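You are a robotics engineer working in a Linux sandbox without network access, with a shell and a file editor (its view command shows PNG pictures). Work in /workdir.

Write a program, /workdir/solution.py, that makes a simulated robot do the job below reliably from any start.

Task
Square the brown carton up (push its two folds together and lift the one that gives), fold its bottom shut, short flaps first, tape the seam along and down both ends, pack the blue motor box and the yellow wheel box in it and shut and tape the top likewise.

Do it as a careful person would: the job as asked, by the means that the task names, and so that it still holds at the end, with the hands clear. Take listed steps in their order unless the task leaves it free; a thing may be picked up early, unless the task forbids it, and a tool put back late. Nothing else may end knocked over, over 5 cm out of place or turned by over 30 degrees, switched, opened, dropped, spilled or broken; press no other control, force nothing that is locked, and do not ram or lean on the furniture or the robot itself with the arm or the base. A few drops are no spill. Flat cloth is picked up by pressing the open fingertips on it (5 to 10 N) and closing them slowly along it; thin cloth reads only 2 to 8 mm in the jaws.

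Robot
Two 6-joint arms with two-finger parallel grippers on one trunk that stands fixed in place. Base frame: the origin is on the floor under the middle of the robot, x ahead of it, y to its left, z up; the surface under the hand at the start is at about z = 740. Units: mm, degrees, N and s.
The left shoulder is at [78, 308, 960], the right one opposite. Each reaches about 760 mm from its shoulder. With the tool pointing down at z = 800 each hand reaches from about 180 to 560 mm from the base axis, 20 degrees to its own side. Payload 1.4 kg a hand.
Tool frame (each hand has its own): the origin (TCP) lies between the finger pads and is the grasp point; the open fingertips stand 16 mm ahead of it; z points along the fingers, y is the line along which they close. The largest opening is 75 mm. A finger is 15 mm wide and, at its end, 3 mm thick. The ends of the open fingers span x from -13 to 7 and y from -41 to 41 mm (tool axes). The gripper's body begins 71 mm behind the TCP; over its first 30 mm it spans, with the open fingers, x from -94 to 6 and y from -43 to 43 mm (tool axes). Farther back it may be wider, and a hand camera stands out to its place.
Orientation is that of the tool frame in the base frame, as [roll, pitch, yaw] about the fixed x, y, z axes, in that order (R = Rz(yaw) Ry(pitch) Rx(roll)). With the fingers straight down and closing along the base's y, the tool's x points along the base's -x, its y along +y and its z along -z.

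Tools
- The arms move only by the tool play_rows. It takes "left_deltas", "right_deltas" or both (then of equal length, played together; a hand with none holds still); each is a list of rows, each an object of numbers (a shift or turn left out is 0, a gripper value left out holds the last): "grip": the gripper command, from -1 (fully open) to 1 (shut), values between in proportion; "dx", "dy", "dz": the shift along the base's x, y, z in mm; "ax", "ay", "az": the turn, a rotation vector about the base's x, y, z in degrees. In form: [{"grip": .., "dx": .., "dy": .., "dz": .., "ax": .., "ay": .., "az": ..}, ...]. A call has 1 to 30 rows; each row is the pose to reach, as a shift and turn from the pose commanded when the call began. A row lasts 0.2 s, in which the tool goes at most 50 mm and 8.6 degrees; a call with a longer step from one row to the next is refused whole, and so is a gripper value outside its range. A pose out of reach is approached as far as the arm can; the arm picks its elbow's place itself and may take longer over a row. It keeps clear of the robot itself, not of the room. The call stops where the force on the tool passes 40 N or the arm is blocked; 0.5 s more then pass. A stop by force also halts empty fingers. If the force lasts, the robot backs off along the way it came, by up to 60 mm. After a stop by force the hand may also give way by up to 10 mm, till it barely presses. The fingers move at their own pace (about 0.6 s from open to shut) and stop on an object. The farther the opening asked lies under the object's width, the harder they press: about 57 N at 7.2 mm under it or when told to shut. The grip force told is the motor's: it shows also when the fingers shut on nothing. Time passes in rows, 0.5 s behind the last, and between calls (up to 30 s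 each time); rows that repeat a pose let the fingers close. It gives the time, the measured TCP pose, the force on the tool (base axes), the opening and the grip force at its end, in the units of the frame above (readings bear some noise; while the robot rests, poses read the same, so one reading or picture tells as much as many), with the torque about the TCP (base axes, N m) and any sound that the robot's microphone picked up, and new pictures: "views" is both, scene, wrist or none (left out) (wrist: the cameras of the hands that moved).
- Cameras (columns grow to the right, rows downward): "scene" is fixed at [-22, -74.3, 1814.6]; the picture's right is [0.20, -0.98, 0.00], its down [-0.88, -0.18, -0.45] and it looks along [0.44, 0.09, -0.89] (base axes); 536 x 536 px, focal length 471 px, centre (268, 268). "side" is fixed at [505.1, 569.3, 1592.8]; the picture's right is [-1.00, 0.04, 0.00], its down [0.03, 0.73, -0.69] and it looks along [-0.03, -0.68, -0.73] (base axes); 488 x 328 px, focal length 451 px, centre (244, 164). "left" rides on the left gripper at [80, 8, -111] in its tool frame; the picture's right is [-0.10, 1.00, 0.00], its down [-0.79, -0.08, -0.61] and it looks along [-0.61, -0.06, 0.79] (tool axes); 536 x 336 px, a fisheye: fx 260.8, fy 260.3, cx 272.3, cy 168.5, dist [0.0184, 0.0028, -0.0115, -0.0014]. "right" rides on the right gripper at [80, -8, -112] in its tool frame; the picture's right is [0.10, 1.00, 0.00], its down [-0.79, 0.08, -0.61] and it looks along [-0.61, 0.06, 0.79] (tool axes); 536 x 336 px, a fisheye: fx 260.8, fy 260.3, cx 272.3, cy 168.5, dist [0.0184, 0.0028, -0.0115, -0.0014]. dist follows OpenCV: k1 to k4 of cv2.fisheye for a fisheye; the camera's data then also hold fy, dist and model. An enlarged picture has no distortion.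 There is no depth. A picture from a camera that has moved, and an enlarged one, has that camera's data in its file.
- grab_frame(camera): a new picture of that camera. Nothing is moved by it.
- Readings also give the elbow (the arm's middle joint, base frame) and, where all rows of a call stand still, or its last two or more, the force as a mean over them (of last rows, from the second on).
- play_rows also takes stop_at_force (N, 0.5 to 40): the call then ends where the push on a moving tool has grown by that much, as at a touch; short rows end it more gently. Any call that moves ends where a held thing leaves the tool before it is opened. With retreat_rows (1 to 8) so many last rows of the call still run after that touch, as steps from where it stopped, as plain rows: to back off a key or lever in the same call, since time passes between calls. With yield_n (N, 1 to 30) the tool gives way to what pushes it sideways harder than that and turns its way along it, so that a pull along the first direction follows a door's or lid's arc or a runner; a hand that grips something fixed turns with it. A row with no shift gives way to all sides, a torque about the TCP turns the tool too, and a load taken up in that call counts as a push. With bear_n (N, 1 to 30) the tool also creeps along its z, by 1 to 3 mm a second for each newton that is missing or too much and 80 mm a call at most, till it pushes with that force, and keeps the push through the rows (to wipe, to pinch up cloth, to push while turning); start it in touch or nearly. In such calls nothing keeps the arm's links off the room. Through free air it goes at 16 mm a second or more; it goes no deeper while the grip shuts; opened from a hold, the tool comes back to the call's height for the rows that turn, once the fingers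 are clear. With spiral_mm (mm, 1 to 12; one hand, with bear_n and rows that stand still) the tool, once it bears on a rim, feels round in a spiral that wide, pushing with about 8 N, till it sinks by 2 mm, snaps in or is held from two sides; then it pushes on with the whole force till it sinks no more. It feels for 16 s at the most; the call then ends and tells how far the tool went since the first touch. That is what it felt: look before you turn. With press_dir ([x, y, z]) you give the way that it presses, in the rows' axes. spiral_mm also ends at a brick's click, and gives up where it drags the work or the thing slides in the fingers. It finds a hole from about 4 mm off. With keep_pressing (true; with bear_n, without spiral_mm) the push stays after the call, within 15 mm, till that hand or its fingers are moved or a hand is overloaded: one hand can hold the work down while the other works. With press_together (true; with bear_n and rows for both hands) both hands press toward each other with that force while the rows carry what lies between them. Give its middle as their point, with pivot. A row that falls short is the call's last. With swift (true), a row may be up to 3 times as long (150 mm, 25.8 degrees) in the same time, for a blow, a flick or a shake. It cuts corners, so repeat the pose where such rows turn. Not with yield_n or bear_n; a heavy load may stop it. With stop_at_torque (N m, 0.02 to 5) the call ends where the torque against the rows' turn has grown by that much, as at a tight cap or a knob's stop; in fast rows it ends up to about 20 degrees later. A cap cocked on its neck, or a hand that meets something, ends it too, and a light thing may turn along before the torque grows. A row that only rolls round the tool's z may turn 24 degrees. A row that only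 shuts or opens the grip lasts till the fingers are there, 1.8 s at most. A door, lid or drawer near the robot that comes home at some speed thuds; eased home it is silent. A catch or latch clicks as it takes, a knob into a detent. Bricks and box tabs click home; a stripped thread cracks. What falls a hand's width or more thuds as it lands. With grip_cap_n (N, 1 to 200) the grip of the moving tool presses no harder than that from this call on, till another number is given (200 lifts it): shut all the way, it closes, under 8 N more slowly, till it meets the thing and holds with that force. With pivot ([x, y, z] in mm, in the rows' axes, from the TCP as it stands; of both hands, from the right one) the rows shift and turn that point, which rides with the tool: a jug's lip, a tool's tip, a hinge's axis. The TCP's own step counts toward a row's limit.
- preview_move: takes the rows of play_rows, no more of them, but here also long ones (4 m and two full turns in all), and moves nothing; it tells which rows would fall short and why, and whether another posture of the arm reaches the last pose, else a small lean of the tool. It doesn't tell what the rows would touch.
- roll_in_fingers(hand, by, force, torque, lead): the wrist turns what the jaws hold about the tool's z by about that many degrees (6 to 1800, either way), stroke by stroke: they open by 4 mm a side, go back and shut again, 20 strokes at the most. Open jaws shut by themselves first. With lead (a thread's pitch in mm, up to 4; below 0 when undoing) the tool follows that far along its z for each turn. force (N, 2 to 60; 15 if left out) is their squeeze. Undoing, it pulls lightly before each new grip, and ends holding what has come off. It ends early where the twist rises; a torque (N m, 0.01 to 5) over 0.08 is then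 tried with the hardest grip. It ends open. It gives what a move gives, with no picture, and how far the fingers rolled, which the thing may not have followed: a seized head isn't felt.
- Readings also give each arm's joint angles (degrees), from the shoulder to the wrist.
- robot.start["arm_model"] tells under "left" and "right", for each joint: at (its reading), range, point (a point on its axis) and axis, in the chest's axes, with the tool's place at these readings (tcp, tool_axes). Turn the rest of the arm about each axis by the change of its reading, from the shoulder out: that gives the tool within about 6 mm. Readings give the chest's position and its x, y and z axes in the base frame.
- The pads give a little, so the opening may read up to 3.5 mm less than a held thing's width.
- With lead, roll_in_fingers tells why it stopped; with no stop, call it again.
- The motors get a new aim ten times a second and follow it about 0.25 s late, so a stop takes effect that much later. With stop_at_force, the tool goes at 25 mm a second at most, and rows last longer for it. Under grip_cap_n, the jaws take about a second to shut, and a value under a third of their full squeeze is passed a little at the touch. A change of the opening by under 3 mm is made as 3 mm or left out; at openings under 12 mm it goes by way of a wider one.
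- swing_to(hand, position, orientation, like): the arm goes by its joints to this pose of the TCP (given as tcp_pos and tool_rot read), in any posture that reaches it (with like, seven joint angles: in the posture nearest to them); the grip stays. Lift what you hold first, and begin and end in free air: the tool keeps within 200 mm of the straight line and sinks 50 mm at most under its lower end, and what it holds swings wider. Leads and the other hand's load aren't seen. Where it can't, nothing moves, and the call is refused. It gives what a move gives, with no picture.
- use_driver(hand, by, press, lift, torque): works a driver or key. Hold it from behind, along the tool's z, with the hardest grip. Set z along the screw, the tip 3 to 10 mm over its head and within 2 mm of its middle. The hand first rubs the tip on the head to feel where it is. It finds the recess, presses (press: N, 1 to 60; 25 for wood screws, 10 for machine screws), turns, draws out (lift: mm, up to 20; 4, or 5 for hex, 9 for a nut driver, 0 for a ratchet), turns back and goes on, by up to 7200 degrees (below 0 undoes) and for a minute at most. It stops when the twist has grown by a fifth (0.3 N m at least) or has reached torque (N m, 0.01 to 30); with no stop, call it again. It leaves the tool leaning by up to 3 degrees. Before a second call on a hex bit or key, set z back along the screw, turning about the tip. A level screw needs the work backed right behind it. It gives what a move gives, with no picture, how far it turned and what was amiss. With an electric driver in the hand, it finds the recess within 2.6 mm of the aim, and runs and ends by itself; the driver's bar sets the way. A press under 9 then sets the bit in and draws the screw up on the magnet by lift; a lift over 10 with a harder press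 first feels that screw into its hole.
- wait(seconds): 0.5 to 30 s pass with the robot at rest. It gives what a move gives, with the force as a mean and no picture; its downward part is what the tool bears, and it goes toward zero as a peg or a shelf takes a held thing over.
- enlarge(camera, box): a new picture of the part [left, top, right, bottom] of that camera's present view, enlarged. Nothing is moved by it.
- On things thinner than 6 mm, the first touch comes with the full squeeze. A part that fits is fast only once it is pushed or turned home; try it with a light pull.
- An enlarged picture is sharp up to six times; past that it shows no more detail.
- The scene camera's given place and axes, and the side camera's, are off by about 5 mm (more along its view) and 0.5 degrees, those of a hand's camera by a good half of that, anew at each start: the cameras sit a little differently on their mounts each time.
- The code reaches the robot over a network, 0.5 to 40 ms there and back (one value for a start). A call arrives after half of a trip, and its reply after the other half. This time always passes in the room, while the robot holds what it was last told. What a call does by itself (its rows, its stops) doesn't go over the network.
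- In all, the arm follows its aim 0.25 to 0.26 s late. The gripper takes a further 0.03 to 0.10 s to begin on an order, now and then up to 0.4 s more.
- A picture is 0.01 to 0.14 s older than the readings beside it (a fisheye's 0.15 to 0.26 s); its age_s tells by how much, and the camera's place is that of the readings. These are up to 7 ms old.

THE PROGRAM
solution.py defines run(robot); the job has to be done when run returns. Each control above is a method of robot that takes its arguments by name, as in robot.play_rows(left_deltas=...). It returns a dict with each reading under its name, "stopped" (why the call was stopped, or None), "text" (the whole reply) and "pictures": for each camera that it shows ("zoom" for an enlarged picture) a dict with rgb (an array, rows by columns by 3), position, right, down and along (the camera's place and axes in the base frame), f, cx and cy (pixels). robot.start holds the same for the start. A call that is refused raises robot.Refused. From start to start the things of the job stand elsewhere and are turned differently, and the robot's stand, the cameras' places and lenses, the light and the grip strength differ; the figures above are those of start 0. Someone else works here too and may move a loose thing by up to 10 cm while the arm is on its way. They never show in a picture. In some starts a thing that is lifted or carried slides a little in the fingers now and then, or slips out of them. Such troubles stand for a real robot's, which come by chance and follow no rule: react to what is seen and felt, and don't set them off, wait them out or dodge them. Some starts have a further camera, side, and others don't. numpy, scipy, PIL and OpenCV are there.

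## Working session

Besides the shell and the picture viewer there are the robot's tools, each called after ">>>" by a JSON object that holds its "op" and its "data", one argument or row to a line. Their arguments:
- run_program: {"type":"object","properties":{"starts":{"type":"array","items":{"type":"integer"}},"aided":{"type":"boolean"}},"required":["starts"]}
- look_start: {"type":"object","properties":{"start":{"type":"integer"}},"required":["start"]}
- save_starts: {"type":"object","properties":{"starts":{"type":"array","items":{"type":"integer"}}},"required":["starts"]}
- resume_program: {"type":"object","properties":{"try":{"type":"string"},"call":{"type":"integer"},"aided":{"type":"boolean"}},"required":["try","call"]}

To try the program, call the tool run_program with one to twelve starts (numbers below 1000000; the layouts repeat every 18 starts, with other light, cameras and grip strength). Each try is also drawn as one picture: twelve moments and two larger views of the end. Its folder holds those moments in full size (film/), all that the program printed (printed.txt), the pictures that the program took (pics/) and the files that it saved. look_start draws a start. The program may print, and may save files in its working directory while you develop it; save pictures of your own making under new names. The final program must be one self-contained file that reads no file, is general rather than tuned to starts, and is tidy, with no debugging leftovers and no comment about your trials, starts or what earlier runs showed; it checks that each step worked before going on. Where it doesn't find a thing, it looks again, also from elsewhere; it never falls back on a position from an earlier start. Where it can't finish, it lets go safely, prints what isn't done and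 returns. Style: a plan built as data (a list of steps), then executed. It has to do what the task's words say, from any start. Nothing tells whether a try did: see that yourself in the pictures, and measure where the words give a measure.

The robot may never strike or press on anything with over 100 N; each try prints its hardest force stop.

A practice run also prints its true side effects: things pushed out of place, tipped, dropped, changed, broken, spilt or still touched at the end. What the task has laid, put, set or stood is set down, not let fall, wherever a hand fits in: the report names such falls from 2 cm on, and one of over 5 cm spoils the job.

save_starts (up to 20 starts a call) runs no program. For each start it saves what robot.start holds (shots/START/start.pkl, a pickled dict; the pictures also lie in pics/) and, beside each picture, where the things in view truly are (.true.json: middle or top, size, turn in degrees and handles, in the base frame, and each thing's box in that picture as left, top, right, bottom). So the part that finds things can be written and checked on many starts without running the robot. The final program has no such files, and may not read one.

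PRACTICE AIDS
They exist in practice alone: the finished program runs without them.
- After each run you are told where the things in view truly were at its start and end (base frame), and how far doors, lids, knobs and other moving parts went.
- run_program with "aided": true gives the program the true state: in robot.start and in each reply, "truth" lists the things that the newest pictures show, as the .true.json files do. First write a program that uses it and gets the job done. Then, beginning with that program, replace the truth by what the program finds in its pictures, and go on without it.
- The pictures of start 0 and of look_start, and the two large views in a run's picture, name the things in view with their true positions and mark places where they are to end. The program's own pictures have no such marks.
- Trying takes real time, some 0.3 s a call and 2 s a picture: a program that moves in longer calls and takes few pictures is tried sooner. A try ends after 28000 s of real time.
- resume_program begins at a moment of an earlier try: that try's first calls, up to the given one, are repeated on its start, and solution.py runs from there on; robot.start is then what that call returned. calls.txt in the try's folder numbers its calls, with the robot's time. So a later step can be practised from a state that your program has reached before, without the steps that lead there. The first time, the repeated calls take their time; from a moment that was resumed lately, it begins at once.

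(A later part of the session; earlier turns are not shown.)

```bash
cd /workdir; cat src/60_strokes.py
```

```text
# ------------------------------------------------------------------------------------------ strokes
# Each function plans one manipulation for the things as they stand, and moves nothing.

def leaning(hand, at, z):
    """A tool orientation with the camera turned towards the arm's mount, or down."""
    return axes(z, unit((MOUNT[hand] - at) * FLAT) - 0.8 * UP)


def outward(hand, at):
    return unit((at - MOUNT[hand]) * FLAT)


def square_yaw(at):
    """The yaw at which the two ends of the carton are equally well within reach."""
    return bearing(outward('left', at) + outward('right', at)) + 88


def squarely(at, end):
    return Carton(at, square_yaw(at), end)


def total(strokes):
    return sum(stroke.cost for stroke in strokes.values())


def tightest(strokes):
    return min(stroke.margin for stroke in strokes.values())


def between(start, goal):
    """The poses of a thing on its way over the table."""
    count = 2 + int(max(abs(goal.yaw - start.yaw) / 15, size(goal.centre - start.centre) / 60))
    return [start._replace(centre=start.centre * (1 - u) + goal.centre * u, yaw=start.yaw * (1 - u) + goal.yaw * u)
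            for u in np.linspace(0, 1, count)]


def grasp_stroke(room, box, grip):
    """The open jaws come down over a box, and rise with it. Played backwards it sets the box down."""
    tcp, R = grip.pose(box)
    return aim(grip.hand, [Station(tcp - R[:, 2] * back + UP * rise, R, width=WIDEST, solids=box.bulk())
                           for back, rise in ((45, 40), (30, 8), (0, 0), (0, 15), (0, 75))], room, 0 * UP)


def nudge_stroke(room, box, hand):
    """Shut finger tips push a far box at one end of its near side, which turns its length towards the arm.
    Gives the stroke and the box as it then lies."""
    skew = wrap(box.yaw - bearing(box.centre - MOUNT[hand]), 180)
    box = box._replace(yaw=bearing(box.centre - MOUNT[hand]) + skew)
    way, pivot = np.sign(skew), box.centre - 24 * box.along
    poses = [box._replace(centre=pivot + 24 * heading(yaw), yaw=yaw)
             for yaw in box.yaw - np.linspace(0, np.clip(skew, -35, 35), 4)]
    stations = []
    for pose, gap, rise in ((box, 40, 50), (box, 15, 0), *((pose, 0, 0) for pose in poses), (poses[-1], 25, 40)):
        at = pose.at(box.lengths[0] / 2 - 12, -way * (box.lengths[1] / 2 + 4 + gap), 24 + rise)
        R = leaning(hand, at, mix(-UP, outward(hand, at), 45))
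        stations.append(Station(at, R, way * pose.across * (gap == 0), 0, pose.bulk()))
    return aim(hand, stations, room, lean=(30, 30, 110)), poses[-1]


def pack_stroke(room, carton, box, grip, first):
    """Sets a box down beside the carton's middle line; the first one is then pushed to the wall."""
    opening = box.lengths[1] + 10
    moves = [(12 if first else -14, rise, opening) for rise in (205, 150, 100, 50, 10, -2)]
    if first:
        moves += [(12, 36, opening), (-26, 36, 0), (-26, 10, 0), (28, 10, 0), (15, 40, 0)]
    moves += [(0 if first else -14, rise, moves[-1][2]) for rise in (100, 185)]
    strokes = []
    for flip in (0, 180):
        tcp, R = grip.pose(box._replace(centre=carton.centre + 14 * carton.along, yaw=carton.yaw + flip))
        strokes.append(aim(grip.hand, [
            Station(tcp + carton.across * side + UP * (2 * CARD + rise), R, width=width, solids=carton.shaft(),
                    loose=np.interp(rise, (50, 205), (0, 1))) for side, rise, width in moves],
            room, 0 * UP, lean=(28, 28, 0), drift=0, rounds=4))
    return min(strokes, key=lambda stroke: stroke.cost)


def press_stroke(room, hand, poses, spot, rounds):
    """Shut finger tips press on a spot of the flat carton and take it along through its poses."""
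    points = [pose.at(*spot, pose.thickness(spot[0])) for pose in poses]
    moves = [(points[0] + 50 * UP, 0 * UP), (points[0] + 12 * UP, 0 * UP), (points[0], -6 * UP)] \
        + [(point, 3 * unit(point - last) - 6 * UP) for last, point in zip(points, points[1:])] \
        + [(points[-1] + 50 * UP, 0 * UP)]
    return aim(hand, [Station(at, leaning(hand, at, -UP), push) for at, push in moves], room, vec(2, 0, 16),
               lean=(14, 14, 110), rounds=rounds)


def slide_strokes(room, flat, goal):
    """Two hands, well apart, shift and turn the flat carton; where only one reaches it, that one shifts it."""
    spots = [(along, across) for along in (-115, -50, 20, 85) for across in (-100, -35, 35, 100)]

    def options(poses):
        return {hand: [(press_stroke(room, hand, poses, spot, 3), vec(*spot)) for spot in spots
                       if max(radius(hand, pose.at(*spot)) for pose in poses) < 600] for hand in SIDE}

    poses = between(flat, goal)
    found = options(poses)
    pairs = sorted(((left.cost + right.cost + 0.01 * over(220, size(a - b)), k, j)
                    for k, (left, a) in enumerate(found['left']) for j, (right, b) in enumerate(found['right'])
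                    if size(a - b) > 140))
    for _, k, j in pairs[:6]:
        strokes = {hand: press_stroke(room, hand, poses, found[hand][i][1], 8) for hand, i in zip(SIDE, (k, j))}
        if tightest(strokes) > 2 and apart(strokes) > 15:
            return strokes
    poses = between(flat, flat._replace(centre=goal.centre))
    singles = [(stroke.cost + 0.002 * dot(spot, spot), hand, spot) for hand, found in options(poses).items()
               for stroke, spot in found]
    if not singles:
        raise Trouble('the flat carton is out of reach')
    _, hand, spot = min(singles, key=lambda single: single[0])
    return {hand: press_stroke(room, hand, poses, spot, 8)}


def anvil_stroke(room, flat, force=22):
    """The shut left fingers stand on the table and stop the left fold."""
    R = axes(mix(-UP, -flat.along, 35), -flat.across)
    moves = [(25, 60, 0, 0), (16, 22, 0, 0), (14, 3, 0, 10), (14, 3, 0.4 * force, 12), (14, 3, 0.75 * force, 14),
             (14, 3, 0.75 * force, 14), (14, 3, 0.75 * force, 14), (14, 3, 2, 8), (35, 12, 0, 0), (100, 70, 0, 0)]
    return aim('left', [Station(flat.at(HALF_LONG + gap, 0, rise), R, -push * flat.along - down * UP)
                        for gap, rise, push, down in moves], room, vec(2, 0, 14), lean=(0, 45, 20), drift=0, rounds=6)


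PAD_EDGE = vec(2, -WIDEST / 2, 16)
# Angle of the short walls, how far the finger is inside the arc of the fold, force along the arc.
RAISING = [(32, 0, 4), (48, 0, 3), (64, 3, 2.5), (78, 8, 2), (90, 15, 2), (102, 22, 2), (113, 28, 1.5), (124, 30, 1.5),
           (134, 30, 2)]


def raise_stroke(room, sleeve, force=22):
    """The edge of the right hand's outer pad pushes the right fold, lifts it and carries it over. If the fold
    is off the table already, the stroke takes it up where it is."""
    R = axes(mix(-UP, sleeve.along, 22), -sleeve.across)
    fold = sleeve.corner(-1, 1)
    moves = [(35, 60, 0, 0), (30, 20, 0, 0), (25, -8, 0, 0)]
    if sleeve.angle < 5:
        fold = fold * FLAT + TABLE * UP
        moves = [(25, 60, 0, 0), (14, 20, 0, 0), (14, 0, 0, 5), (14, 11, 0, 0), (0, 16, force / 2, 0), (0, 23, force, 0),
                 (-1, 42, force, force / 14), (-8, 76, force, force / 6)]
    stations = [Station(fold - gap * sleeve.along + rise * UP, R, push * sleeve.along - down * UP, WIDEST)
                for gap, rise, push, down in moves]
    stations += [Station(sleeve._replace(angle=angle).corner(-1, 1) - inside * UP, R, push * sleeve.along, WIDEST)
                 for angle, inside, push in RAISING if angle >= sleeve.angle]
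    stations += [Station(sleeve._replace(angle=angle).corner(-1, 1) + rise * UP - gap * sleeve.along, R, width=WIDEST)
                 for angle, gap, rise in ((110, 5, -20), (92, 15, 0), (90, 30, 40))]
    return aim('right', stations, room, PAD_EDGE, lean=(0, 30, 12), drift=1, rounds=6)


def push_stroke(room, hand, poses, wall, offset):
    """Shut finger tips push the standing carton through its poses. The wall is given by the angle from the
    carton's long axis to the way of the push, and the offset counts to the right of the wall's middle."""
    def station(pose, gap=0, rise=0):
        inward, half = heading(pose.yaw + wall), HALF_WIDE if wall % 180 else HALF_LONG
        at = pose.centre + offset * np.cross(inward, UP) - (half + CARD + 3 + gap) * inward + UP * (pose.rim - 25 + rise)
        return Station(at, leaning(hand, at, inward + 0.7 * outward(hand, at) - UP), 0.5 * inward, 0, pose.solids())

    moves = [(poses[0], 45, 30), (poses[0], 20), *((pose,) for pose in poses), (poses[-1], 20), (poses[-1], 45, 30)]
    return aim(hand, [station(*move) for move in moves], room, lean=(50, 50, 110))


def couple_strokes(room, carton, goal):
    """Two hands push on opposite walls, off their middles, and so turn the carton."""
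    way, poses = np.sign(goal.yaw - carton.yaw), between(carton, goal)
    return min(({hand: push_stroke(room, hand, poses, wall + 90 * side, way * offset) for hand, side in SIDE.items()}
                for wall, offset in ((90, 60), (90 - 90 * way, 92))), key=total)


def shove_strokes(room, carton, goal):
    """One hand pushes on the middle of a wall, which shifts the carton towards its goal."""
    gains = {wall: dot(goal.centre - carton.centre, heading(carton.yaw + wall)) for wall in range(0, 360, 90)}
    wall = max(gains, key=gains.get)
    poses = between(carton, carton._replace(centre=carton.centre + gains[wall] * heading(carton.yaw + wall)))
    return min(({hand: push_stroke(room, hand, poses, wall, 0)} for hand in SIDE), key=total)


def pinch_strokes(room, pin, yaw, top, goal, goal_yaw, force):
    """Two finger tips hold the carton by its end walls like an axle, lift this to the height top, carry it
    over to the goal and let go."""
    moves = [(pin + 40 * UP, yaw, 45, 0), (pin, yaw, 18, 0), (pin, yaw, 0, 0), (pin, yaw, 0, force),
             (pin + (top - pin[2]) / 3 * UP, yaw, 0, force), (pin * FLAT + top * UP, yaw, 0, force),
             (goal * FLAT + top * UP, goal_yaw, 0, force), (goal, goal_yaw, 0, force), (goal, goal_yaw, 0, 0),
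             (goal, goal_yaw, 20, 0), (goal + 30 * UP, goal_yaw, 50, 0)]
    strokes = {}
    for hand, side in SIDE.items():
        stroke = aim(hand, [Station(at + side * (HALF_LONG + CARD + 2 + gap) * heading(way),
                                    axes(-side * heading(way), -heading(way - 90)), -side * push * heading(way))
                            for at, way, gap, push in moves], room, lean=(14, 14, 120), rounds=14)
        R = chain(hand, stroke.q[2]).R
        leading = R @ (np.clip(-side * heading(yaw) @ R / 0.08, -1, 1) * vec(5, 3, 0) + 4 * UP)
        strokes[hand] = stroke._replace(q=moved(hand, stroke.q, heading(yaw) * dot(leading, heading(yaw)) - leading))
    return strokes


def carry_strokes(room, carton, goal):
    """Held between two finger tips, the standing carton slides to its goal."""
    height = carton.rim - TABLE - (10 if carton.end == 'top' else 35)
    return pinch_strokes(room, carton.at(0, 0, height), carton.yaw, TABLE + height, goal.at(0, 0, height), goal.yaw, 5)


def stand_strokes(room, sleeve, goal):
    """Held off its middle, the lying carton swings round so that its bottom end is up."""
    pin = (sleeve.corner(1, 0) + sleeve.corner(-1, 1)) / 2 - 39 * sleeve.across
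    return pinch_strokes(room, pin, sleeve.yaw, 960, goal.at(0, -8, 175), goal.yaw, 4)


def flip_strokes(room, carton, goal):
    """Held under its middle, the standing carton swings right round."""
    return pinch_strokes(room, carton.at(0, -15, 96), carton.yaw, 900, goal.at(0, 10, 95), goal.yaw, 5)


# Angle of the flap, distance from the hinge, gap, force, tilt of the tool.
SHORT_FOLD = [(0, 125, 25, 0, 25), (0, 68, 14, 0, 25), (0, 68, 0, 0, 25), (15, 68, 0, 2.5, 25), (30, 68, 0, 2.5, 25),
              (45, 66, 0, 2.5, 25), (60, 62, 0, 2.5, 25), (75, 58, 0, 3, 25), (90, 52, 0, 3, 25),
              (107, 48, 0, 4, 20), (125, 48, 0, 5, 10), (140, 48, 0, 6, 5), (152, 48, 0, 6, 0)]
SHORT_LEAVE = [(107, 48, 0, 0, 20), (70, 55, 0, 0, 25), (25, 115, 0, 0, 25)]


def short_strokes(room, carton):
    """The edge of one pad folds each short flap in, and on past level so that it stays there.
    At the top the boxes lie under the left one, which therefore stops sooner."""
    strokes = {}
    for hand, side in SIDE.items():
        hinge, inward = carton.hinge('short', side)
        stations = []
        for k, (angle, reach, gap, force, tilt) in enumerate(SHORT_FOLD + SHORT_LEAVE):
            if carton.end == 'top' and hand == 'left' and angle > 115:
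                angle, force, tilt = 115, 5, 15
            normal = mix(UP, inward, angle + 90)
            at = hinge + reach * mix(UP, inward, angle) - (CARD + gap) * normal - 18 * carton.across
            pitch = np.interp(at[2] - carton.rim, (0, 70), (0, 15))
            R = axes(mix(mix(-UP, inward, tilt), carton.across, pitch), -carton.across)
            shape = carton._replace(short=angle if k < len(SHORT_FOLD) else max(angle, 85))
            stations.append(Station(at, R, force * normal, 40, shape.solids()))
        strokes[hand] = aim(hand, stations, room, vec(0, 20 * side, 16), lean=(14, 25, 25))
    return strokes


LONG_FOLD = [(0, 70, 55, 0), (0, 64, 20, 0), (0, 64, 0, 0), (8, 65, 0, 4), (20, 67, 0, 4.5), (33, 68, 0, 4.5),
             (46, 66, 0, 4.5), (60, 63, 0, 4.5), (75, 60, 0, 4.5), (91, 55, 0, 6), (91, 55, 0, 15)]
LONG_LEAVE = [(60, 60, 0, 0), (35, 80, 0, 0), (10, 100, 30, 0)]


def long_stroke(room, carton, hand, shift=0):
    """Shut finger tips fold a long flap in, and keep to their own side of the seam."""
    between = block(carton.centre + UP * (carton.rim + 330), carton.yaw, 500, 10, 500)
    hinge, inward = carton.hinge('long', SIDE[hand])
    stations = []
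    for k, (angle, reach, gap, force) in enumerate(LONG_FOLD + LONG_LEAVE):
        normal = mix(UP, inward, angle + 90)
        at = hinge + reach * mix(UP, inward, angle) - (CARD + 3 + gap) * normal + shift * carton.along
        shape = carton._replace(short=90, long=angle if k < len(LONG_FOLD) else max(angle, 53))
        stations.append(Station(at, leaning(hand, at, inward + 0.5 * outward(hand, at) - UP), force * normal, 0,
                                shape.solids() + [between]))
    return aim(hand, stations, room, lean=(35, 35, 110))


def hold_stroke(room, carton):
    """One left finger keeps its short flap down near the hinge, while the other one braces the carton
    against the push of the right hand."""
    hinge, inward = carton.hinge('short', 1)
    at = hinge + 26 * inward + (HALF_WIDE + CARD) * carton.across + UP * CARD
    moves = [(110, 70, 18, 0, 0), (35, 20, 18, 0, 0), (18, 0, 15, 0, 0), (-2, 0, 15, 8, 0)] \
        + [(-2, 0, min(gap, 15), 8, force * cos(angle)) for angle, _, gap, force in LONG_FOLD[1:]]
    return aim('left', [Station(at + UP * rise - inward * back + carton.across * gap, axes(mix(-UP, inward, 45), -UP),
                                -down * UP - brace * carton.across, 50) for rise, back, gap, down, brace in moves],
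               room, vec(7, 25, 16), lean=(0, 15, 0), drift=0, rounds=4)


def steady_strokes(room, carton):
    """The left hand holds the long flaps down for taping: first with a finger on each flap, then,
    once the tape holds the far half, with shut fingers beside the seam."""
    def stations(moves, across, swing, pitch, width):
        R = axes(mix(-UP, -mix(carton.along, carton.across, swing), pitch), -UP)
        return [Station(carton.lid + s * carton.along + across * carton.across + rise * UP, R, -force * UP, width)
                for s, rise, force in moves]

    point = vec(7, 0, 16)
    return (aim('left', stations([(30, 90, 0), (30, 40, 2), (30, 0, 5), (30, 0, 18), (30, 0, 3), (35, 25, 0)],
                                 0, 0, 55, WIDEST), room, point, lean=(0, 8, 0), drift=0, rounds=4),
            aim('left', stations([(30, 25, 0), (10, 0, 2), (10, 0, 18), (10, 0, 0), (20, 60, 0)],
                                 68, 45, 65, 0), room, point, lean=(12, 12, 15), drift=0, rounds=5))


# The roller's way: place along the seam, height over the lid, direction of the surface (0 far wall,
# 90 lid, 180 near wall), force, attitude of the gun, pull, distance of the roller's axle.
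TAPE_FAR = [(-160, -30, 0, 0, 358, 0, 12), (-144, -60, 0, 0, 360, 0, 12), (-124, -60, 0, 0, 360, 0, 12),
            (-124, -60, 0, 4.5, 361, 0, 12), (-124, -8, 0, 4.5, 359, 1, 12)] \
    + [(-116, -8, k, 5 + k / 45, 358 - k / 11, 1, 20) for k in range(15, 91, 15)] \
    + [(-70, 0, 90, 7, 346, 1, 12), (-25, 0, 90, 7, 343, 1, 12)]
TAPE_NEAR = [(40, 0, 90, 7, 328, 1, 12), (105, 0, 90, 7, 312, 1, 12), (116, 0, 90, 4, 309, 1, 12),
             (138, 0, 90, 4, 306, 1, 12), (124, -16, 180, 0, 305, 1, 12), (124, -16, 180, 4.5, 304, 1, 12),
             (124, -62, 180, 4.5, 303, 1, 12)]
TAPE_CUT = [(124, -62, 180, 5, 322, 0, 12), (124, -62, 180, 5, 336, 0, 12), (124, -62, 180, 0, 336, 0, 12),
            (150, -50, 180, 0, 332, 0, 12), (160, 20, 180, 0, 330, 0, 12)]


def tape_stroke(room, carton, hold):
    """The gun rolls the tape up the far wall, along the seam and down the near wall, and tilts to cut."""
    along, axle = carton.along, -carton.across
    stations = []
    for s, z, surface, force, attitude, pull, radius in TAPE_FAR + TAPE_NEAR + TAPE_CUT:
        normal, head = mix(-along, UP, surface), mix(-UP, along, attitude)
        R = np.column_stack([head, np.cross(axle, head), axle]) @ hold.tool
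        stations.append(Station(carton.lid + s * along + z * UP + radius * normal, R,
                                pull * mix(UP, along, surface) - force * normal, GUN_WIDTH))
    return aim('right', stations, room, hold.in_hand(ROLLER), load=hold.load, weight=hold.weight)


def gun_stroke(room, gun, hold, held=False):
    """The right hand comes down on the gun's handle, or rises from it with the gun."""
    R = turn(UP * gun.yaw) @ hold.tool
    return aim('right', [Station(gun.place(hold.grip) + UP * rise, R, width=45) for rise in (70, 12, 0)], room, 0 * UP,
               weight=hold.weight if held else None)


def drag_stroke(room, gun, goal):
    """The right hand takes the lying gun by the boss of its roll and drags it to another place."""
    path = between(gun, goal)
    moves = [(gun, 70, 50), (gun, 18, 50), (gun, -4, 50)] + [(pose, 1, 27) for pose in path] + [(goal, 70, 50)]
    midway = path[len(path) // 2]
    facing = bearing(MOUNT['right'] - midway.place(HUB)) - midway.yaw
    return aim('right', [Station(pose.place(HUB) * FLAT + UP * (BOSS + rise), axes(-UP, heading(facing + pose.yaw)),
                                 width=width) for pose, rise, width in moves],
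               room, 0 * UP, lean=(0, 0, 110), drift=0, rounds=6)
```

```bash
cd /workdir; cat src/65_places.py; cat src/30_plan.py
```

```text
# ------------------------------------------------------------------------------------------- places
# Where the work is done, chosen so that both arms reach it and have room.

def radius(hand, at):
    return size((at - MOUNT[hand]) * FLAT)


def outline(solids):
    """Points all over the floor plan of some blocks."""
    spread = np.array([(x, y, 0) for x in np.linspace(-1, 1, 7) for y in np.linspace(-1, 1, 5)])
    return np.vstack([centre + (spread * half) @ R.T for centre, R, half in solids])


def elbow_room(sleeve):
    """The patch of table that squaring the carton up takes."""
    return block(sleeve.at(-HALF_WIDE), sleeve.yaw, 2 * (HALF_LONG + HALF_WIDE + 65), sleeve.BREADTH + 40, 300)


def work_patches(work, upright):
    """The patches of table that turning the carton and holding it by its ends take."""
    return [block(work + UP * TABLE, yaw, 440, 185, 300) for yaw in (0, 45, 90, 135)] \
        + [block(upright.at(), upright.yaw, 480, 230, 300)]


def in_the_way(thing, solids):
    return distance(outline(thing.bulk()), solids).min() < 0


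def cramped(room, bench, spots):
    """A cost for standing the carton too near the table's edge, the leaflet or the robot."""
    return 0.06 * over(135, bench.inset(spots)) + 0.3 * over(170, distance(spots + TABLE * UP, bench.board.bulk())) \
        + 0.1 * over(210, distance(spots + 900 * UP, room))


def work_place(room, bench):
    """The centre at which the carton is to stand, its yaw for taping, and the hold on the gun."""
    spots = lattice(vec(450, -70, 0), 150, 12)
    rough = cramped(room, bench, spots) + 0.004 * over(radius('left', spots), 510) + 0.01 * over(radius('right', spots), 465)
    options = []
    for k in np.flatnonzero(rough < rough.min() + 50):
        for skew, hold in itertools.product((-14, -7, 0, 7), HOLDS):
            yaw = bearing(MOUNT['left'] - spots[k]) + skew
            cost = rough[k] + hold.cost + 0.05 * skew ** 2 + 3 * tape_stroke(room, Carton(spots[k], yaw, 'top'), hold).cost
            options.append((cost, k, yaw, hold))

    def whole_cost(option):
        cost, k, yaw, hold = option
        bottom, top = (Carton(spots[k], yaw, end) for end in RIM)
        return cost + 3 * tape_stroke(room, bottom, hold).cost + sum(stroke.cost for stroke in steady_strokes(room, top)) \
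            + total({hand: long_stroke(room, top, hand) for hand in SIDE}) + hold_stroke(room, top).cost

    _, k, yaw, hold = min(sorted(options)[:40:2], key=whole_cost)
    return spots[k], yaw, hold


def packing_place(room, bench, work, hand):
    """The nearest place to the work place at which a hand reaches into the carton."""
    spots = lattice(work, 200, 8)
    return spots[np.argmin(size(spots - work) + 0.2 * over(radius(hand, spots), 455) + cramped(room, bench, spots))]


def opening_place(room, bench, work, flat, boxes):
    """Where the flat carton is to lie while it is squared up and lifted."""
    options = []
    for centre in lattice(work + vec(0, 60, 0), 180, 15):
        for skew in (-8, -4, 0, 4):
            sleeve = flat._replace(centre=centre, yaw=square_yaw(centre) + skew)
            left, right = sleeve.corner(1, 0), sleeve.corner(-1, 1)
            cost = 0.1 * skew ** 2 + 0.0004 * size(centre - work) ** 2 + 0.0002 * size(centre - flat.centre) ** 2 \
                + 0.05 * over(60, bench.inset(left)) + 0.05 * over(105, bench.inset(centre)) \
                + 0.01 * over(radius('left', left), 590) + 0.02 * over(330, radius('right', right)) \
                + 0.01 * over(390, centre[0]) + 0.15 * shortfall(distance(outline(sleeve.bulk()), room).min() - 8, 22) \
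                + 0.02 * over(110, distance(right + 40 * UP, room)) \
                + 25 * sum(in_the_way(box, [elbow_room(sleeve)]) for box in boxes)
            options.append((cost, len(options), sleeve))
    return min((cost + anvil_stroke(room, sleeve).cost + raise_stroke(room, sleeve).cost
                + total(stand_strokes(room, sleeve._replace(angle=90), squarely(work, 'bottom'))), k, sleeve)
               for cost, k, sleeve in sorted(options)[:60:4])[2]


def gun_place(room, bench, work, gun, hold):
    """A place near the gun's own at which it lies so that the right hand can pick it up for taping."""
    options = []
    for hub in lattice(gun.place(HUB), 160, 40):
        for skew in (65, 80, 95, 110):
            yaw = bearing(hub - MOUNT['right']) + skew
            goal = Gun(hub - turn(UP * yaw) @ HUB, yaw)
            way = outline([solid for pose in between(gun, goal) for solid in pose.bulk()])
            cost = 0.0004 * size(hub - gun.place(HUB) * FLAT) ** 2 + 0.002 * (yaw - gun.yaw) ** 2 \
                + 0.05 * over(90, bench.margin(hub)) + 0.1 * over(25, distance(way, room).min()) \
                + 0.02 * over(240, size((outline(goal.bulk()) - work) * FLAT).min()) \
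                + 0.01 * over(290, radius('right', goal.place(hold.grip))) + 0.01 * over(radius('right', hub), 430)
            options.append((cost, len(options), goal))
    options = [(cost + gun_stroke(room, goal, hold).cost, k, goal) for cost, k, goal in sorted(options)[:60]]
    return min((cost + drag_stroke(room, gun, goal).cost, k, goal) for cost, k, goal in sorted(options)[:8])[2]


def packing_grips(room, carton, hand, box, first):
    """The holds with which a box can be lowered into the carton, each with its stroke."""
    grips = [Grip(hand, 0, pitch, offset) for pitch in (0, -8, 8, 16) for offset in (0, -14, 14)]
    options = [(grip, pack_stroke(room, carton, box, grip, first)) for grip in grips]
    return [(grip, stroke) for grip, stroke in options if stroke.margin > -3]


def best_packing(room, box, options):
    """The best of these holds for the box as it lies: its cost, the hold, and its two strokes."""
    plans = [(grip, grasp_stroke(room, box, grip), pack) for held, pack in options
             for grip in (held, held._replace(flip=180))]
    return min(((grip.cost + grasp.cost + pack.cost, grip, grasp, pack) for grip, grasp, pack in plans
                if grasp.margin > 4), key=lambda plan: plan[0], default=None)


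def free_spots(room, bench):
    spots = lattice(vec(350, -100, 0), 750, 25)
    return spots[(bench.margin(spots) > 55) & (distance(spots + UP * (TABLE + 5), room) > 65)]


def waiting_cost(room, bench, needed, hand, spots):
    """How ill spots suit a box that waits to be packed by a hand."""
    low = spots + UP * (TABLE + 25)
    return 0.01 * over(radius(hand, spots), 430) + 0.02 * over(260, radius(hand, spots)) \
        + 150 * (distance(low, needed) < 55) + 0.02 * over(90, np.maximum(distance(low, needed), 55)) \
        + 0.02 * over(100, distance(low, room)) + 0.02 * over(170, distance(low, TRUNK)) \
        + 0.02 * over(80, bench.margin(spots))


def grasps(room, box, hand):
    """The best few holds that a hand has on a box, each with its cost."""
    grips = [Grip(hand, flip, pitch, offset, *skew) for flip in (0, 180)
             for pitch in (-63, -59, *range(-54, 55, 9), 59, 63) for offset in ((0,) if abs(pitch) < 50 else (0, -24, 24))
             for skew in ((0, 0), (14, 0), (-14, 0), (0, 14), (0, -14))]
    strokes = ((grip, grasp_stroke(room, box, grip)) for grip in grips)
    return sorted((grip.cost + stroke.cost, grip) for grip, stroke in strokes if stroke.margin > 4)[:3]


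def hops(room, box, hand, spots, costs, packer):
    """Ways for a hand to move a box to one of some spots: cost, hold and goal, the best first."""
    plans = []
    for cost, grip in grasps(room, box, hand):
        for k in np.argsort(costs + 0.1 * over(radius(hand, spots), 450 + 4 * abs(grip.pitch)))[:32:2]:
            for skew in range(0, 360, 20):
                goal = box._replace(centre=spots[k], yaw=bearing(spots[k] - MOUNT[packer]) + skew)
                lay = grasp_stroke(room, goal, grip)
                if lay.margin > 4:
                    plans.append((costs[k] + cost + lay.cost + 30 * sin(skew) ** 2, grip, goal))
    return sorted(plans, key=lambda plan: plan[0])


def best_hop(room, bench, carton, box, needed, packer, packings):
    """The move that takes a box off the needed patches to where the packing hand can pack it. If only the other
    hand reaches the box, that one hands it over, on the table or on the flat carton."""
    flat = isinstance(carton, Sleeve)
    spots = free_spots(room + carton.bulk(), bench)
    spots = spots[size(spots - box.centre) > 40]
    room = room if flat else room + carton.bulk()
    plans = hops(room, box, packer, spots, waiting_cost(room, bench, needed, packer, spots)
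                 + 0.01 * size(spots - box.centre), packer)
    fitting = (plan for plan in plans[:150] if not in_the_way(plan[2], needed) and best_packing(room, plan[2], packings))
    if not plans:
        spots = np.vstack([spots] + [carton.at(along, across, carton.thickness(along) - 2 - TABLE) for along in
                                     range(-230, 61, 29) for across in range(-75, 76, 25) if flat])
        plans = hops(room, box, OTHER[packer], spots, 0.003 * over(radius(packer, spots), 450) + spots[:, 2], packer)
        fitting = (plan for plan in plans[:40:4] if grasps(room, plan[2], packer))
    return next(itertools.chain(fitting, plans), None)


# ---------------------------------------------------------------------------------- motion planning

# One station of a stroke: where the working point of the hand is, the tool's usual orientation there,
# the force with which it pushes, the jaws' opening, the shape that the work has by then, and the share
# of the stroke's freedom to lean that applies there.
Station = namedtuple('Station', 'at R push width solids loose', defaults=(0 * UP, 0.0, (), 1.0))
Stroke = namedtuple('Stroke', 'q at point widths margin cost')


def over(value, limit):
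    return np.maximum(value - limit, 0) ** 2


def shortfall(margin, wanted):
    return over(wanted, margin) + 12 * over(0, margin)


def aim(hand, stations, room, point=TIP, lean=(0, 0, 0), drift=1.0, loath=0.002, load=(), weight=None, rounds=10):
    """Joint commands for a stroke. The tool may depart from its usual orientation by up to lean about
    its own axes, so as to keep within the joints' ranges and clear of the room; drift is how much
    that departure may change along the stroke. Weight is (tool point, N) of what the hand carries."""
    at, usual, push = (np.array([station[k] for station in stations], float) for k in range(3))
    along = np.linspace(-1, 1, len(stations))[:, None] * drift
    lean = vec(*lean) * vec(*(station.loose for station in stations))[:, None]

    def rate(choice):
        away = choice[:, None, :3] + choice[:, None, 3:] * along
        tilt = away[..., :2] / np.maximum(size(away[..., :2]), 1)[..., None]
        away = np.concatenate([tilt, np.clip(away[..., 2:], -1, 1)], -1) * lean
        R = usual @ turn(away * FLAT) @ turn(away * UP)
        q, stretch = joints(hand, at - R @ point, R)
        links = chain(hand, q)
        told = q + give(links, at, push)
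        if weight:
            told = told + give(links, links.tcp + links.R @ weight[0], UP * weight[1])
        free = np.minimum(np.minimum(slack(hand, q), slack(hand, told)), 0.6 * stretch)
        far, near = [], []
        for k, station in enumerate(stations):
            centres, radii = hull(Chain(*(part[:, k] for part in links)), station.width, load)
            above = centres[..., 2] - radii - TABLE + 24 * (radii < 11)
            far.append(np.minimum(distance(centres, room) - radii, above + 8).min(-1))
            near.append((distance(centres, station.solids) - radii).min(-1))
        far, near = np.stack(far, 1), np.stack(near, 1)
        cost = (shortfall(free, 12) + 0.5 * shortfall(0.6 * stretch, 12) + shortfall(far / 2, 12)
                + shortfall(near, 12) + loath * dot(away * vec(1, 1, 0.4), away)).mean(1) \
            + 0.002 * (np.diff(q, axis=1) ** 2).sum((1, 2))
        return told, np.minimum(free, np.minimum(far, near + 3)).min(1), cost

    choice = np.zeros(6)
    if lean.any():
        choice = search(lambda c: rate(c)[2], choice, vec(0.6, 0.6, 0.5, 0.2, 0.2, 0.15), rounds)
    told, margin, cost = rate(choice[None])
    return Stroke(told[0], at, point, [station.width for station in stations], margin[0], cost[0])


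def apart(strokes):
    """The least clearance between the arms while they play their strokes in step."""
    left, right = strokes['left'], strokes['right']
    balls = [hull(chain('left', q), width) for q, width in zip(left.q, left.widths)]
    return min((distance(centres, arm_solids('right', q, width)) - radii).min()
               for (centres, radii), q, width in zip(balls, right.q, right.widths))


def route(hand, start, goal, room, width, load=()):
    """A curve in joint space through free air, and its least clearance away from its ends."""
    t = np.linspace(0, 1, 31)[:, None]
    wanted = np.minimum(45, 8 + 300 * np.minimum(t, 1 - t))[:, 0]

    def rate(bulge):
        q = start + (goal - start) * t + 3 * t * (1 - t) * ((1 - t) * bulge[:, None, :6] + t * bulge[:, None, 6:])
        centres, radii = hull(chain(hand, q), width, load)
        clear = (np.minimum(distance(centres, room), centres[..., 2] - TABLE) - radii).min(-1)
        travel = size(np.diff(centres[:, :, 0], axis=1)).sum(1)
        cost = (shortfall(clear, wanted) + 10 * shortfall(slack(hand, q), 6)).mean(1) \
            + 0.01 * travel + 0.001 * dot(bulge, bulge)
        return q, clear, cost

    bulge = np.zeros(12)
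    if (rate(bulge[None])[1][0] < 0.8 * wanted).any():
        raised = [np.tile(vec(0, -25, 5, 0, 0, 0) * k, 2) for k in range(3)]
        bulge = search(lambda b: rate(b)[2], raised, 20, rounds=9, crowd=70, shrink=0.78)
    q, clear, _ = rate(bulge[None])
    return q[0], clear[0, 3:-3].min()


def framing(links, points):
    """How many degrees points lie, on the mean, outside the band of a hand's picture that its fingers leave free."""
    x, y, z = np.moveaxis((points - links.tcp[:, None]) @ links.R - EYE, -1, 0)
    return np.sqrt(over(np.abs(atan2(y, np.hypot(x, z))), 48) + over(np.abs(atan2(-x, z) - 16), 14)).mean(-1)


def clearance(hand, q, room):
    centres, radii = hull(chain(hand, q), WIDEST)
    return (np.minimum(distance(centres, room), centres[..., 2] - TABLE) - radii).min(-1)


def viewpoint(hand, usual, room, points, facing=UP, stay=0.02):
    """A posture near the usual one from which a hand's camera sees some points of a surface."""
    def cost(q):
        links = chain(hand, q)
        way = links.tcp + links.R @ EYE - points.mean(0)
        return 3 * framing(links, points) + shortfall(clearance(hand, q, room) / 3, 18) + shortfall(slack(hand, q), 10) \
            + 300 * over(0.5, dot(unit(way), facing)) + 0.002 * over(260, size(way)) \
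            + stay * size(links.tcp - chain(hand, usual).tcp) + 0.06 * size(q - usual)

    return search(cost, usual, vec(25, 20, 20, 30, 30, 60), rounds=14, crowd=150, shrink=0.8)


def varied_views(hand, start, room, board, count):
    """Postures, as unlike each other as can be, from which a hand's camera sees the leaflet."""
    q = np.random.default_rng(count).uniform(vec(-40, -40, 40, -70, 20, -100), vec(90, 70, 160, 78, 160, 100), (80000, 6))
    links = chain(hand, q)
    way = links.tcp + links.R @ EYE - board.spot(*vec(0, 150))
    q = q[(size(way) > 260) & (size(way) < 650) & (dot(unit(way), board.normal) > 0.45) & (links.tcp[:, 2] < 1120)
          & (links.R[:, 2, 2] < 0) & (dot(links.R @ vec(-0.28, 0, 0.96), -unit(way)) > 0.7)]
    q = q[np.argsort(framing(chain(hand, q), board.spot(vec(-150, 150, -150, 150), vec(70, 70, 230, 230))))[:1500]]
    q = q[clearance(hand, q, room) > 45][:300]
    chosen, gaps = [], np.full(len(q), np.inf)
    for _ in range(min(count, len(q))):
        chosen.append(q[gaps.argmax()])
        gaps = np.minimum(gaps, size((q - chosen[-1]) * vec(1.5, 1.5, 1, 1, 1, 0.6)))
    tour = [start]
    while chosen:
        tour.append(chosen.pop(np.argmin(size(chosen - tour[-1]))))
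    return tour[1:]
```

```bash
cd /workdir; cat dev/dv2.py; sed -n '/9 tape the bottom/,/10 turn/p' runs/067_start35/log.txt; sed -n '/15 tape the top/,$p' runs/067_start35/log.txt
```

```text
import sys,pickle,json,glob,os,time
for _f in sorted(glob.glob('/workdir/src/*.py')): exec(compile(open(_f).read(),_f,'exec'))
from PIL import Image
_s=open('/workdir/dev/dv.py').read(); exec(_s[_s.index('from PIL'):])
exec(open('/workdir/dev/cam.py').read().replace('project(','proj('))
TRUTHS=json.load(open('/workdir/dev/truths.json'))
def truth(i): return TRUTHS[str(i%18)]
def layout(i):
    T=truth(i); ins=T['brown carton inside']; yaw=ins['yaw']%180
    for n,off in (('brown carton',0),('brown carton left wall',-35),('brown carton back wall',170),('brown carton right wall',205)):
        if n in T: c=vec(*T[n]['centre'][:2],0)+heading(yaw)*off; break
    B={7:(740,-3,-87.5),9:(729,0,-90),17:(705,20,-90)}.get(i%18) or (*T['leaflet']['centre'][:2],T['leaflet']['yaw'])
    inward=heading(B[2]+90); board=Board(vec(B[0],B[1],0)-96*inward,B[2]+180); bench=Bench(board.at(0,-100)*FLAT,board.yaw,board)
    g=T['red tape gun']; gun=Gun(vec(*g['centre'][:2],0),g['yaw'])
    boxes={k:BOXES[k]._replace(centre=vec(*T[k]['centre'][:2],0),yaw=T[k]['yaw']) for k in BOXES}
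    return bench,Sleeve(c,yaw,2),gun,boxes

np.set_printoptions(precision=1,suppress=True,linewidth=170)
def screens_of(r):
    S=[corners(TRUNK[0]._replace(half=TRUNK[0].half+12))]+[corners(s) for s in TRUNK[2:]]
    for h in SIDE:
        R=Rotation.from_euler('xyz',r[h+'_tool_rot'],degrees=True).as_matrix()
        S+=arm_parts(h,joints(h,np.array(r[h+'_tcp_pos']),R)[0],r[h+'_width'])
    return S
def shot(i,cam='scene'):
    s=start(i); return Picture(s['pictures'][cam],screens_of(s))
def outl(im,cam,parts,col=(0,255,0)):
    for p in parts: cv2.polylines(im,[cv2.convexHull((np.clip(project(cam,p),-5000,5000)*16).astype(np.int32))],True,col,1,cv2.LINE_AA,4)
    return im
def runpics(d):
    """[(call, path, camera, truth dict, readings)] for pictures of a dev run"""
    L=[json.loads(l) for l in open(d+'/truth.jsonl')]; L=[l for l in L if l[0]>L[0][0] or len(l[1])==1]
    F=[f for f in sorted(glob.glob(d+'/pics/*.png')) if not os.path.basename(f).startswith('000')]
    out=[]
    for l,f in zip(L,F):
        assert l[1][0] in f,(l[:2],f)
        out.append((l[0],f,l[1][0],{t['name']:t for t in l[2]},{h+k:v for h in SIDE for k,v in zip(('_tcp_pos','_tool_rot','_width'),l[3][h])}))
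    return out
def wristpic(f,i,width=75):
    cam=loadpic(f); h='left' if 'left' in f else 'right'; s=start(i); c0=s['pictures'][h]
    M=lambda c:np.column_stack([c['right'],c['down'],c['along']])
    R0=Rotation.from_euler('xyz',s[h+'_tool_rot'],degrees=True).as_matrix()
    R=M(cam)@M(c0).T@R0; tcp=cam['position']-R@(R0.T@(c0['position']-np.array(s[h+'_tcp_pos'])))
    return Picture(cam,arm_parts(h,joints(h,tcp,R)[0],width)),tcp,R
from scipy.optimize import least_squares
def camM(c): return np.column_stack([c['right'],c['down'],c['along']])
def movecam(c,x):
    M=turn(x[3:6])@camM(c); return {**c,'position':c['position']+x[:3],'right':M[:,0],'down':M[:,1],'along':M[:,2]}
def truecam(c,things):
    obs=[]
    for t in things:
        if 'box' not in t or 'size' not in t or 'centre' not in t or t.get('tilt') or 'carton' in t['name']: continue
        P=corners(block(vec(*t['centre']),t['yaw'],*t['size']))
        d=unit(P-c['position'])@c['along']
        if d.min()>0.25: obs.append((P,vec(*t['box']),t['name']))
    def res(x):
        cc=movecam(c,x); r=[]
        for P,b,n in obs:
            px=project(cc,P)+0.5; r+=list(np.r_[px.min(0),px.max(0)]-b)
        return np.r_[r,x[:3]/20,x[3:]/5]
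    if len(obs)<2: return None
    s=least_squares(res,np.zeros(6),loss='soft_l1'); cov=np.linalg.inv(s.jac.T@s.jac)*0.25
    return s.x,np.sqrt(np.diag(cov)),s.fun[:-6],[o[2] for o in obs]
OFFSETS.update({h:np.zeros(6) for h in SIDE})
def _dec(x):
    if isinstance(x,list): return [_dec(v) for v in x]
    if not isinstance(x,dict): return x
    if 'NT' in x: return globals()[x['NT']](*_dec(x['v']))
    if 'A' in x: return np.array(x['A'])
    if 'D' in x: return {k:_dec(v) for k,v in x['D']}
    return tuple(_dec(x['T']))
class Run:
    """offline access to a dev run: .pic(call), .state, .said"""
    def __init__(s,d,cal=True):
        s.d=d=glob.glob(f'/workdir/runs/{d}*')[0] if not d.startswith('/') else d
        s.shots={n:(name,_dec(a)) for n,name,a in map(json.loads,open(d+'/shots.jsonl'))}
        s.states=[(n,_dec(e)) for n,e in json.load(open(d+'/state.json'))] if os.path.exists(d+'/state.json') else []
        s.said=[(n,t,_dec(m),_dec(tr)) for n,t,m,tr in map(json.loads,open(d+'/said.jsonl'))] if os.path.exists(d+'/said.jsonl') else []
        s.eyes=Eyes(None); s.cal=s.states[-1][1] if cal and s.states else None; s.use()
        F=[f for f in sorted(glob.glob(d+'/pics/*.png'),key=lambda f:int(os.path.basename(f).split('_')[0])) if not os.path.basename(f).startswith('000') and 'zoom' not in f]
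        s.files=dict(zip(s.shots,F))
    def use(s):
        if s.cal: OFFSETS.update(s.cal['OFFSETS']); s.eyes.__dict__.update(s.cal['eyes_'])
        else: OFFSETS.update({h:np.zeros(6) for h in SIDE})
    def raw(s,n):
        name,arms=s.shots[n]; assert name in s.files[n],(name,s.files[n]); return name,loadpic(s.files[n]),arms
    def pic(s,n): s.use(); return s.eyes.develop(*s.raw(n))
    def before(s,n,k=3): return [s.pic(m) for m in [m for m in s.shots if m<=n][-k:]]
def masked(p,parts=()):
    im=p.camera['rgb'].copy(); im[p.layers[...,3]<0.5]//=2; im[...,2][p.layers[...,3]<0.5]+=60
    return outl(im,p.camera,parts)
def viewpic(v,parts):
    e=v.evidence; im=np.dstack([128+127*np.maximum(e,0)-100*np.maximum(-e,0)]+[128-100*np.abs(e)]*2).astype(np.uint8).copy()
    return outl(im,v.camera,parts)
[282] 9 tape the bottom t=557
   margins {'r': (-3, 82)}
  [286] tape gun [ 554. -339.] 357  seen 0.97 share 0.89 ERR [ 3. -1.] -0.1
  [288] boss |r p[ 589. -334.  807.] e[ 0. -0.  2.] F[-0. -0.  2.] w27 
  [295] tape gun [ 441. -442.] 101  seen 0.96 share 0.89 ERR [2. 1.] -0.6
   margins {'r': (4, 21)}
  [299] tape gun [ 438. -439.] 101  seen 0.73 share 0.96 ERR [-1.  5.] -0.7
  [303] gun |r p[ 463. -473.  835.] e[ 3. -6. -8.] F[-0. -0. -6.] w22 
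   margins {'l': (59, 1)}
  [308] steady |l p[413. -33. 932.] e[ 39. -38.  50.] F[ 1. -1. 18.] w74 |r p[ 463. -473.  835.] e[ 3. -6. -8.] F[ 2. -2. -5.] w22 
     x4 [434. -59.] 133 w 87/87 B 93/91/90/90 T 1/-/0/0 t90
   margins {'r': (35, 13)}
  [311] far wall |l p[413. -33. 932.] e[ 39. -38.  50.] F[-0. -0. 17.] w74 |r p[ 562. -183. 1050.] e[ 10. -14.  -7.] F[ 2. -4. -2.] w22 
     x5 [434. -59.] 133 w 87/87 B 92/91/90/90 T 1/-/0/0 t90
  [315] lid |l p[413. -33. 932.] e[ 39. -38.  50.] F[ 1.  0. 17.] w74 |r p[ 446.  -62. 1120.] e[ 5.  1. 13.] F[3. 0. 5.] w22 heard: rip, rip, ripheard: rip
     x6 [436. -57.] 133 w 87/87 B 92/91/90/90 T 1/-/-1/2 t90
  [319] beside |l p[480.   6. 931.] e[ 12. -23.  39.] F[-0. -0. 18.] w0 |r p[ 446.  -62. 1120.] e[ 5.  1. 13.] F[1. 0. 2.] w22 heard: rip, rip, ripheard: rip
     x7 [436. -57.] 133 w 87/87 B 92/91/90/90 T 1/-/0/1 t90
  [323] near wall |l p[479.   5. 931.] e[ 11. -23.  39.] F[-1. -1. 17.] w0 |r p[257. 135. 997.] e[-9. 16. -3.] F[-2.  2. -1.] w22 heard: rip, rip, ripheard: ripheard: rip, rip, rip, rip, ripheard: rip, rip, rip, rip
     x8 [436. -58.] 133 w 87/87 B 92/90/90/90 T 1/-/0/1 t90
  [326] cut |l p[478.   6. 931.] e[ 10. -22.  39.] F[-3.  0. 18.] w0 |r p[ 283.   88. 1100.] e[ -2. -20. -38.] F[  2. -10. -14.] w22 heard: rip, rip, ripheard: ripheard: rip, rip, rip, rip, ripheard: rip, rip, rip, ripheard: snap
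     x9 [436. -58.] 133 w 87/87 B 92/90/90/90 T 1/-/0/1 t90
  [337] tape gun [ 436. -427.] 100  seen 0.64 share 0.97 ERR [-1.  6.] -0.3
  [341] seek tape gun [ 436. -427.] 100  seen 0.96 share 0.84 ERR [-1.  6.] -0.5
  [346] carton [441. -62.] 134 ['bottom', 90, 90] seen 0.98 share 0.91 ERR [ 2. -1.] 0.5 w 87/87 B 92/90/90/90 T 1/-/0/- t90
   long [[90, 95], [90, 95]] heard: rip, rip, ripheard: ripheard: rip, rip, rip, rip, ripheard: rip, rip, rip, ripheard: snap
   tapepic left 349
   tapepic right 353
[354] 10 turn the carton over t=720
[555] 15 tape the top t=1092
   margins {'r': (9, 3)}
  [559] tape gun [ 436. -426.] 100  seen 0.78 share 0.95 ERR [-1.  7.] -0.3
  [563] gun |r p[ 461. -461.  836.] e[ 3. -6. -7.] F[ 1.  0. -6.] w22 
   margins {'l': (52, 1)}
  [568] steady |l p[419.  -8. 849.] e[ 38. -35.  42.] F[ 0. -0. 15.] w75 |r p[ 461. -461.  837.] e[ 3. -6. -6.] F[ 2. -2. -5.] w22 
     x11 [446. -39.] 131 w 87/87 B 89/89/90/90 T 90/90/90/90 t90
   margins {'r': (9, 14)}
  [571] far wall |l p[420.  -9. 850.] e[ 39. -35.  43.] F[-1.  0. 17.] w75 |r p[ 570. -162.  966.] e[  8. -13.  -7.] F[ 2. -4. -3.] w22 heard: rip
     x12 [446. -39.] 131 w 87/87 B 89/89/90/90 T 90/90/90/90 t90
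  [575] lid |l p[420.  -9. 850.] e[ 39. -35.  43.] F[ 0. -1. 17.] w75 |r p[ 454.  -40. 1032.] e[4. 2. 9.] F[ 2. -0. -0.] w22 heard: ripheard: rip, rip, ripheard: rip
     x13 [446. -39.] 131 w 87/87 B 89/89/90/90 T 90/90/90/90 t90
  [579] beside |l p[487.  26. 848.] e[  9. -24.  34.] F[-1.  0. 17.] w0 |r p[ 453.  -40. 1032.] e[4. 2. 9.] F[1. 0. 1.] w22 heard: ripheard: rip, rip, ripheard: rip
     x14 [446. -39.] 131 w 87/87 B 89/89/90/90 T 90/90/90/90 t90
  [583] near wall |l p[486.  25. 848.] e[  7. -25.  34.] F[-0.  0. 18.] w0 |r p[271. 156. 910.] e[-7. 13. -6.] F[-3.  0. -2.] w22 heard: ripheard: rip, rip, ripheard: ripheard: rip, rip, rip, rip, ripheard: rip, rip, rip, ripheard: snap, rip
     x15 [446. -39.] 131 w 87/87 B 89/89/90/90 T 90/90/90/90 t90
  [586] cut |l p[486.  25. 848.] e[  7. -25.  34.] F[-1.  0. 17.] w0 |r p[ 294.  126. 1032.] e[ -4.  -7. -22.] F[ 0. -8. -9.] w22 heard: ripheard: rip, rip, ripheard: ripheard: rip, rip, rip, rip, ripheard: rip, rip, rip, ripheard: snap, ripheard: snap
     x16 [446. -39.] 132 w 87/87 B 89/89/90/90 T 90/90/90/90 t90
  [597] tape gun [ 435. -421.] 100  seen 0.70 share 0.96 ERR [-1.  6.] 0.1
  [602] carton [452. -43.] 132 ['top', 90, 90] seen 0.98 share 0.92 ERR [3. 0.] -0.1 w 87/- B 89/-/-/- T 90/90/90/90 t90
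   long [[90, 95], [90, 95]] heard: ripheard: rip, rip, ripheard: ripheard: rip, rip, rip, rip, ripheard: rip, rip, rip, ripheard: snap, ripheard: snap
   tapepic left 605
   tapepic right 609
[610] 16 put the tape gun back t=1221
   margins {'r': (-2, 58)}
  [614] tape gun [ 439. -424.] 99  seen 0.97 share 0.89 ERR [3. 3.] -0.5
  [616] boss |r p[ 423. -389.  807.] e[-1.  1.  2.] F[-1.  0.  5.] w27 
  [623] tape gun [ 550. -339.] 355  seen 0.98 share 0.89 ERR [3. 1.] 0.0
[624] end t=1261
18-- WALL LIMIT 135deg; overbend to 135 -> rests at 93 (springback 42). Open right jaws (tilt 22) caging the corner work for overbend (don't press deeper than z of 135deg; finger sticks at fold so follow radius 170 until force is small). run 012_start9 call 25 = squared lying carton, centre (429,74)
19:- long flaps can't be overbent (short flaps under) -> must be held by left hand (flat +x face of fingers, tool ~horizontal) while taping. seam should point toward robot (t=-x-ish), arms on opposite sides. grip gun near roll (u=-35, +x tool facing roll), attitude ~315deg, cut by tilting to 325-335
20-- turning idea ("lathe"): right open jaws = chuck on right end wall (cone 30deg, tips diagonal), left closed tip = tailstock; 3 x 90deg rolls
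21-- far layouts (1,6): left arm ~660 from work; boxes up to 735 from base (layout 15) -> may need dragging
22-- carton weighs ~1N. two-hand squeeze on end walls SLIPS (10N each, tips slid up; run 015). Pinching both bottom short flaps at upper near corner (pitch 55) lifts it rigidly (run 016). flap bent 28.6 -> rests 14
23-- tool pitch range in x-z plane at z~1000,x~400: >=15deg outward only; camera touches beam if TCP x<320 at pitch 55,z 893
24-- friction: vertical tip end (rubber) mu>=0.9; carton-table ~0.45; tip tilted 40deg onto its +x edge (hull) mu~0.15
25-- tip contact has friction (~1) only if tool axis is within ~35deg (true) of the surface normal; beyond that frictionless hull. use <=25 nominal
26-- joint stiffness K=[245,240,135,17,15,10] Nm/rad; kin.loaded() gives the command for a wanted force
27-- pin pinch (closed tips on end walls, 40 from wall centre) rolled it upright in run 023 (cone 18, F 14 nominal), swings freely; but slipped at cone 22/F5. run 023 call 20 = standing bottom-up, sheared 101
--
```

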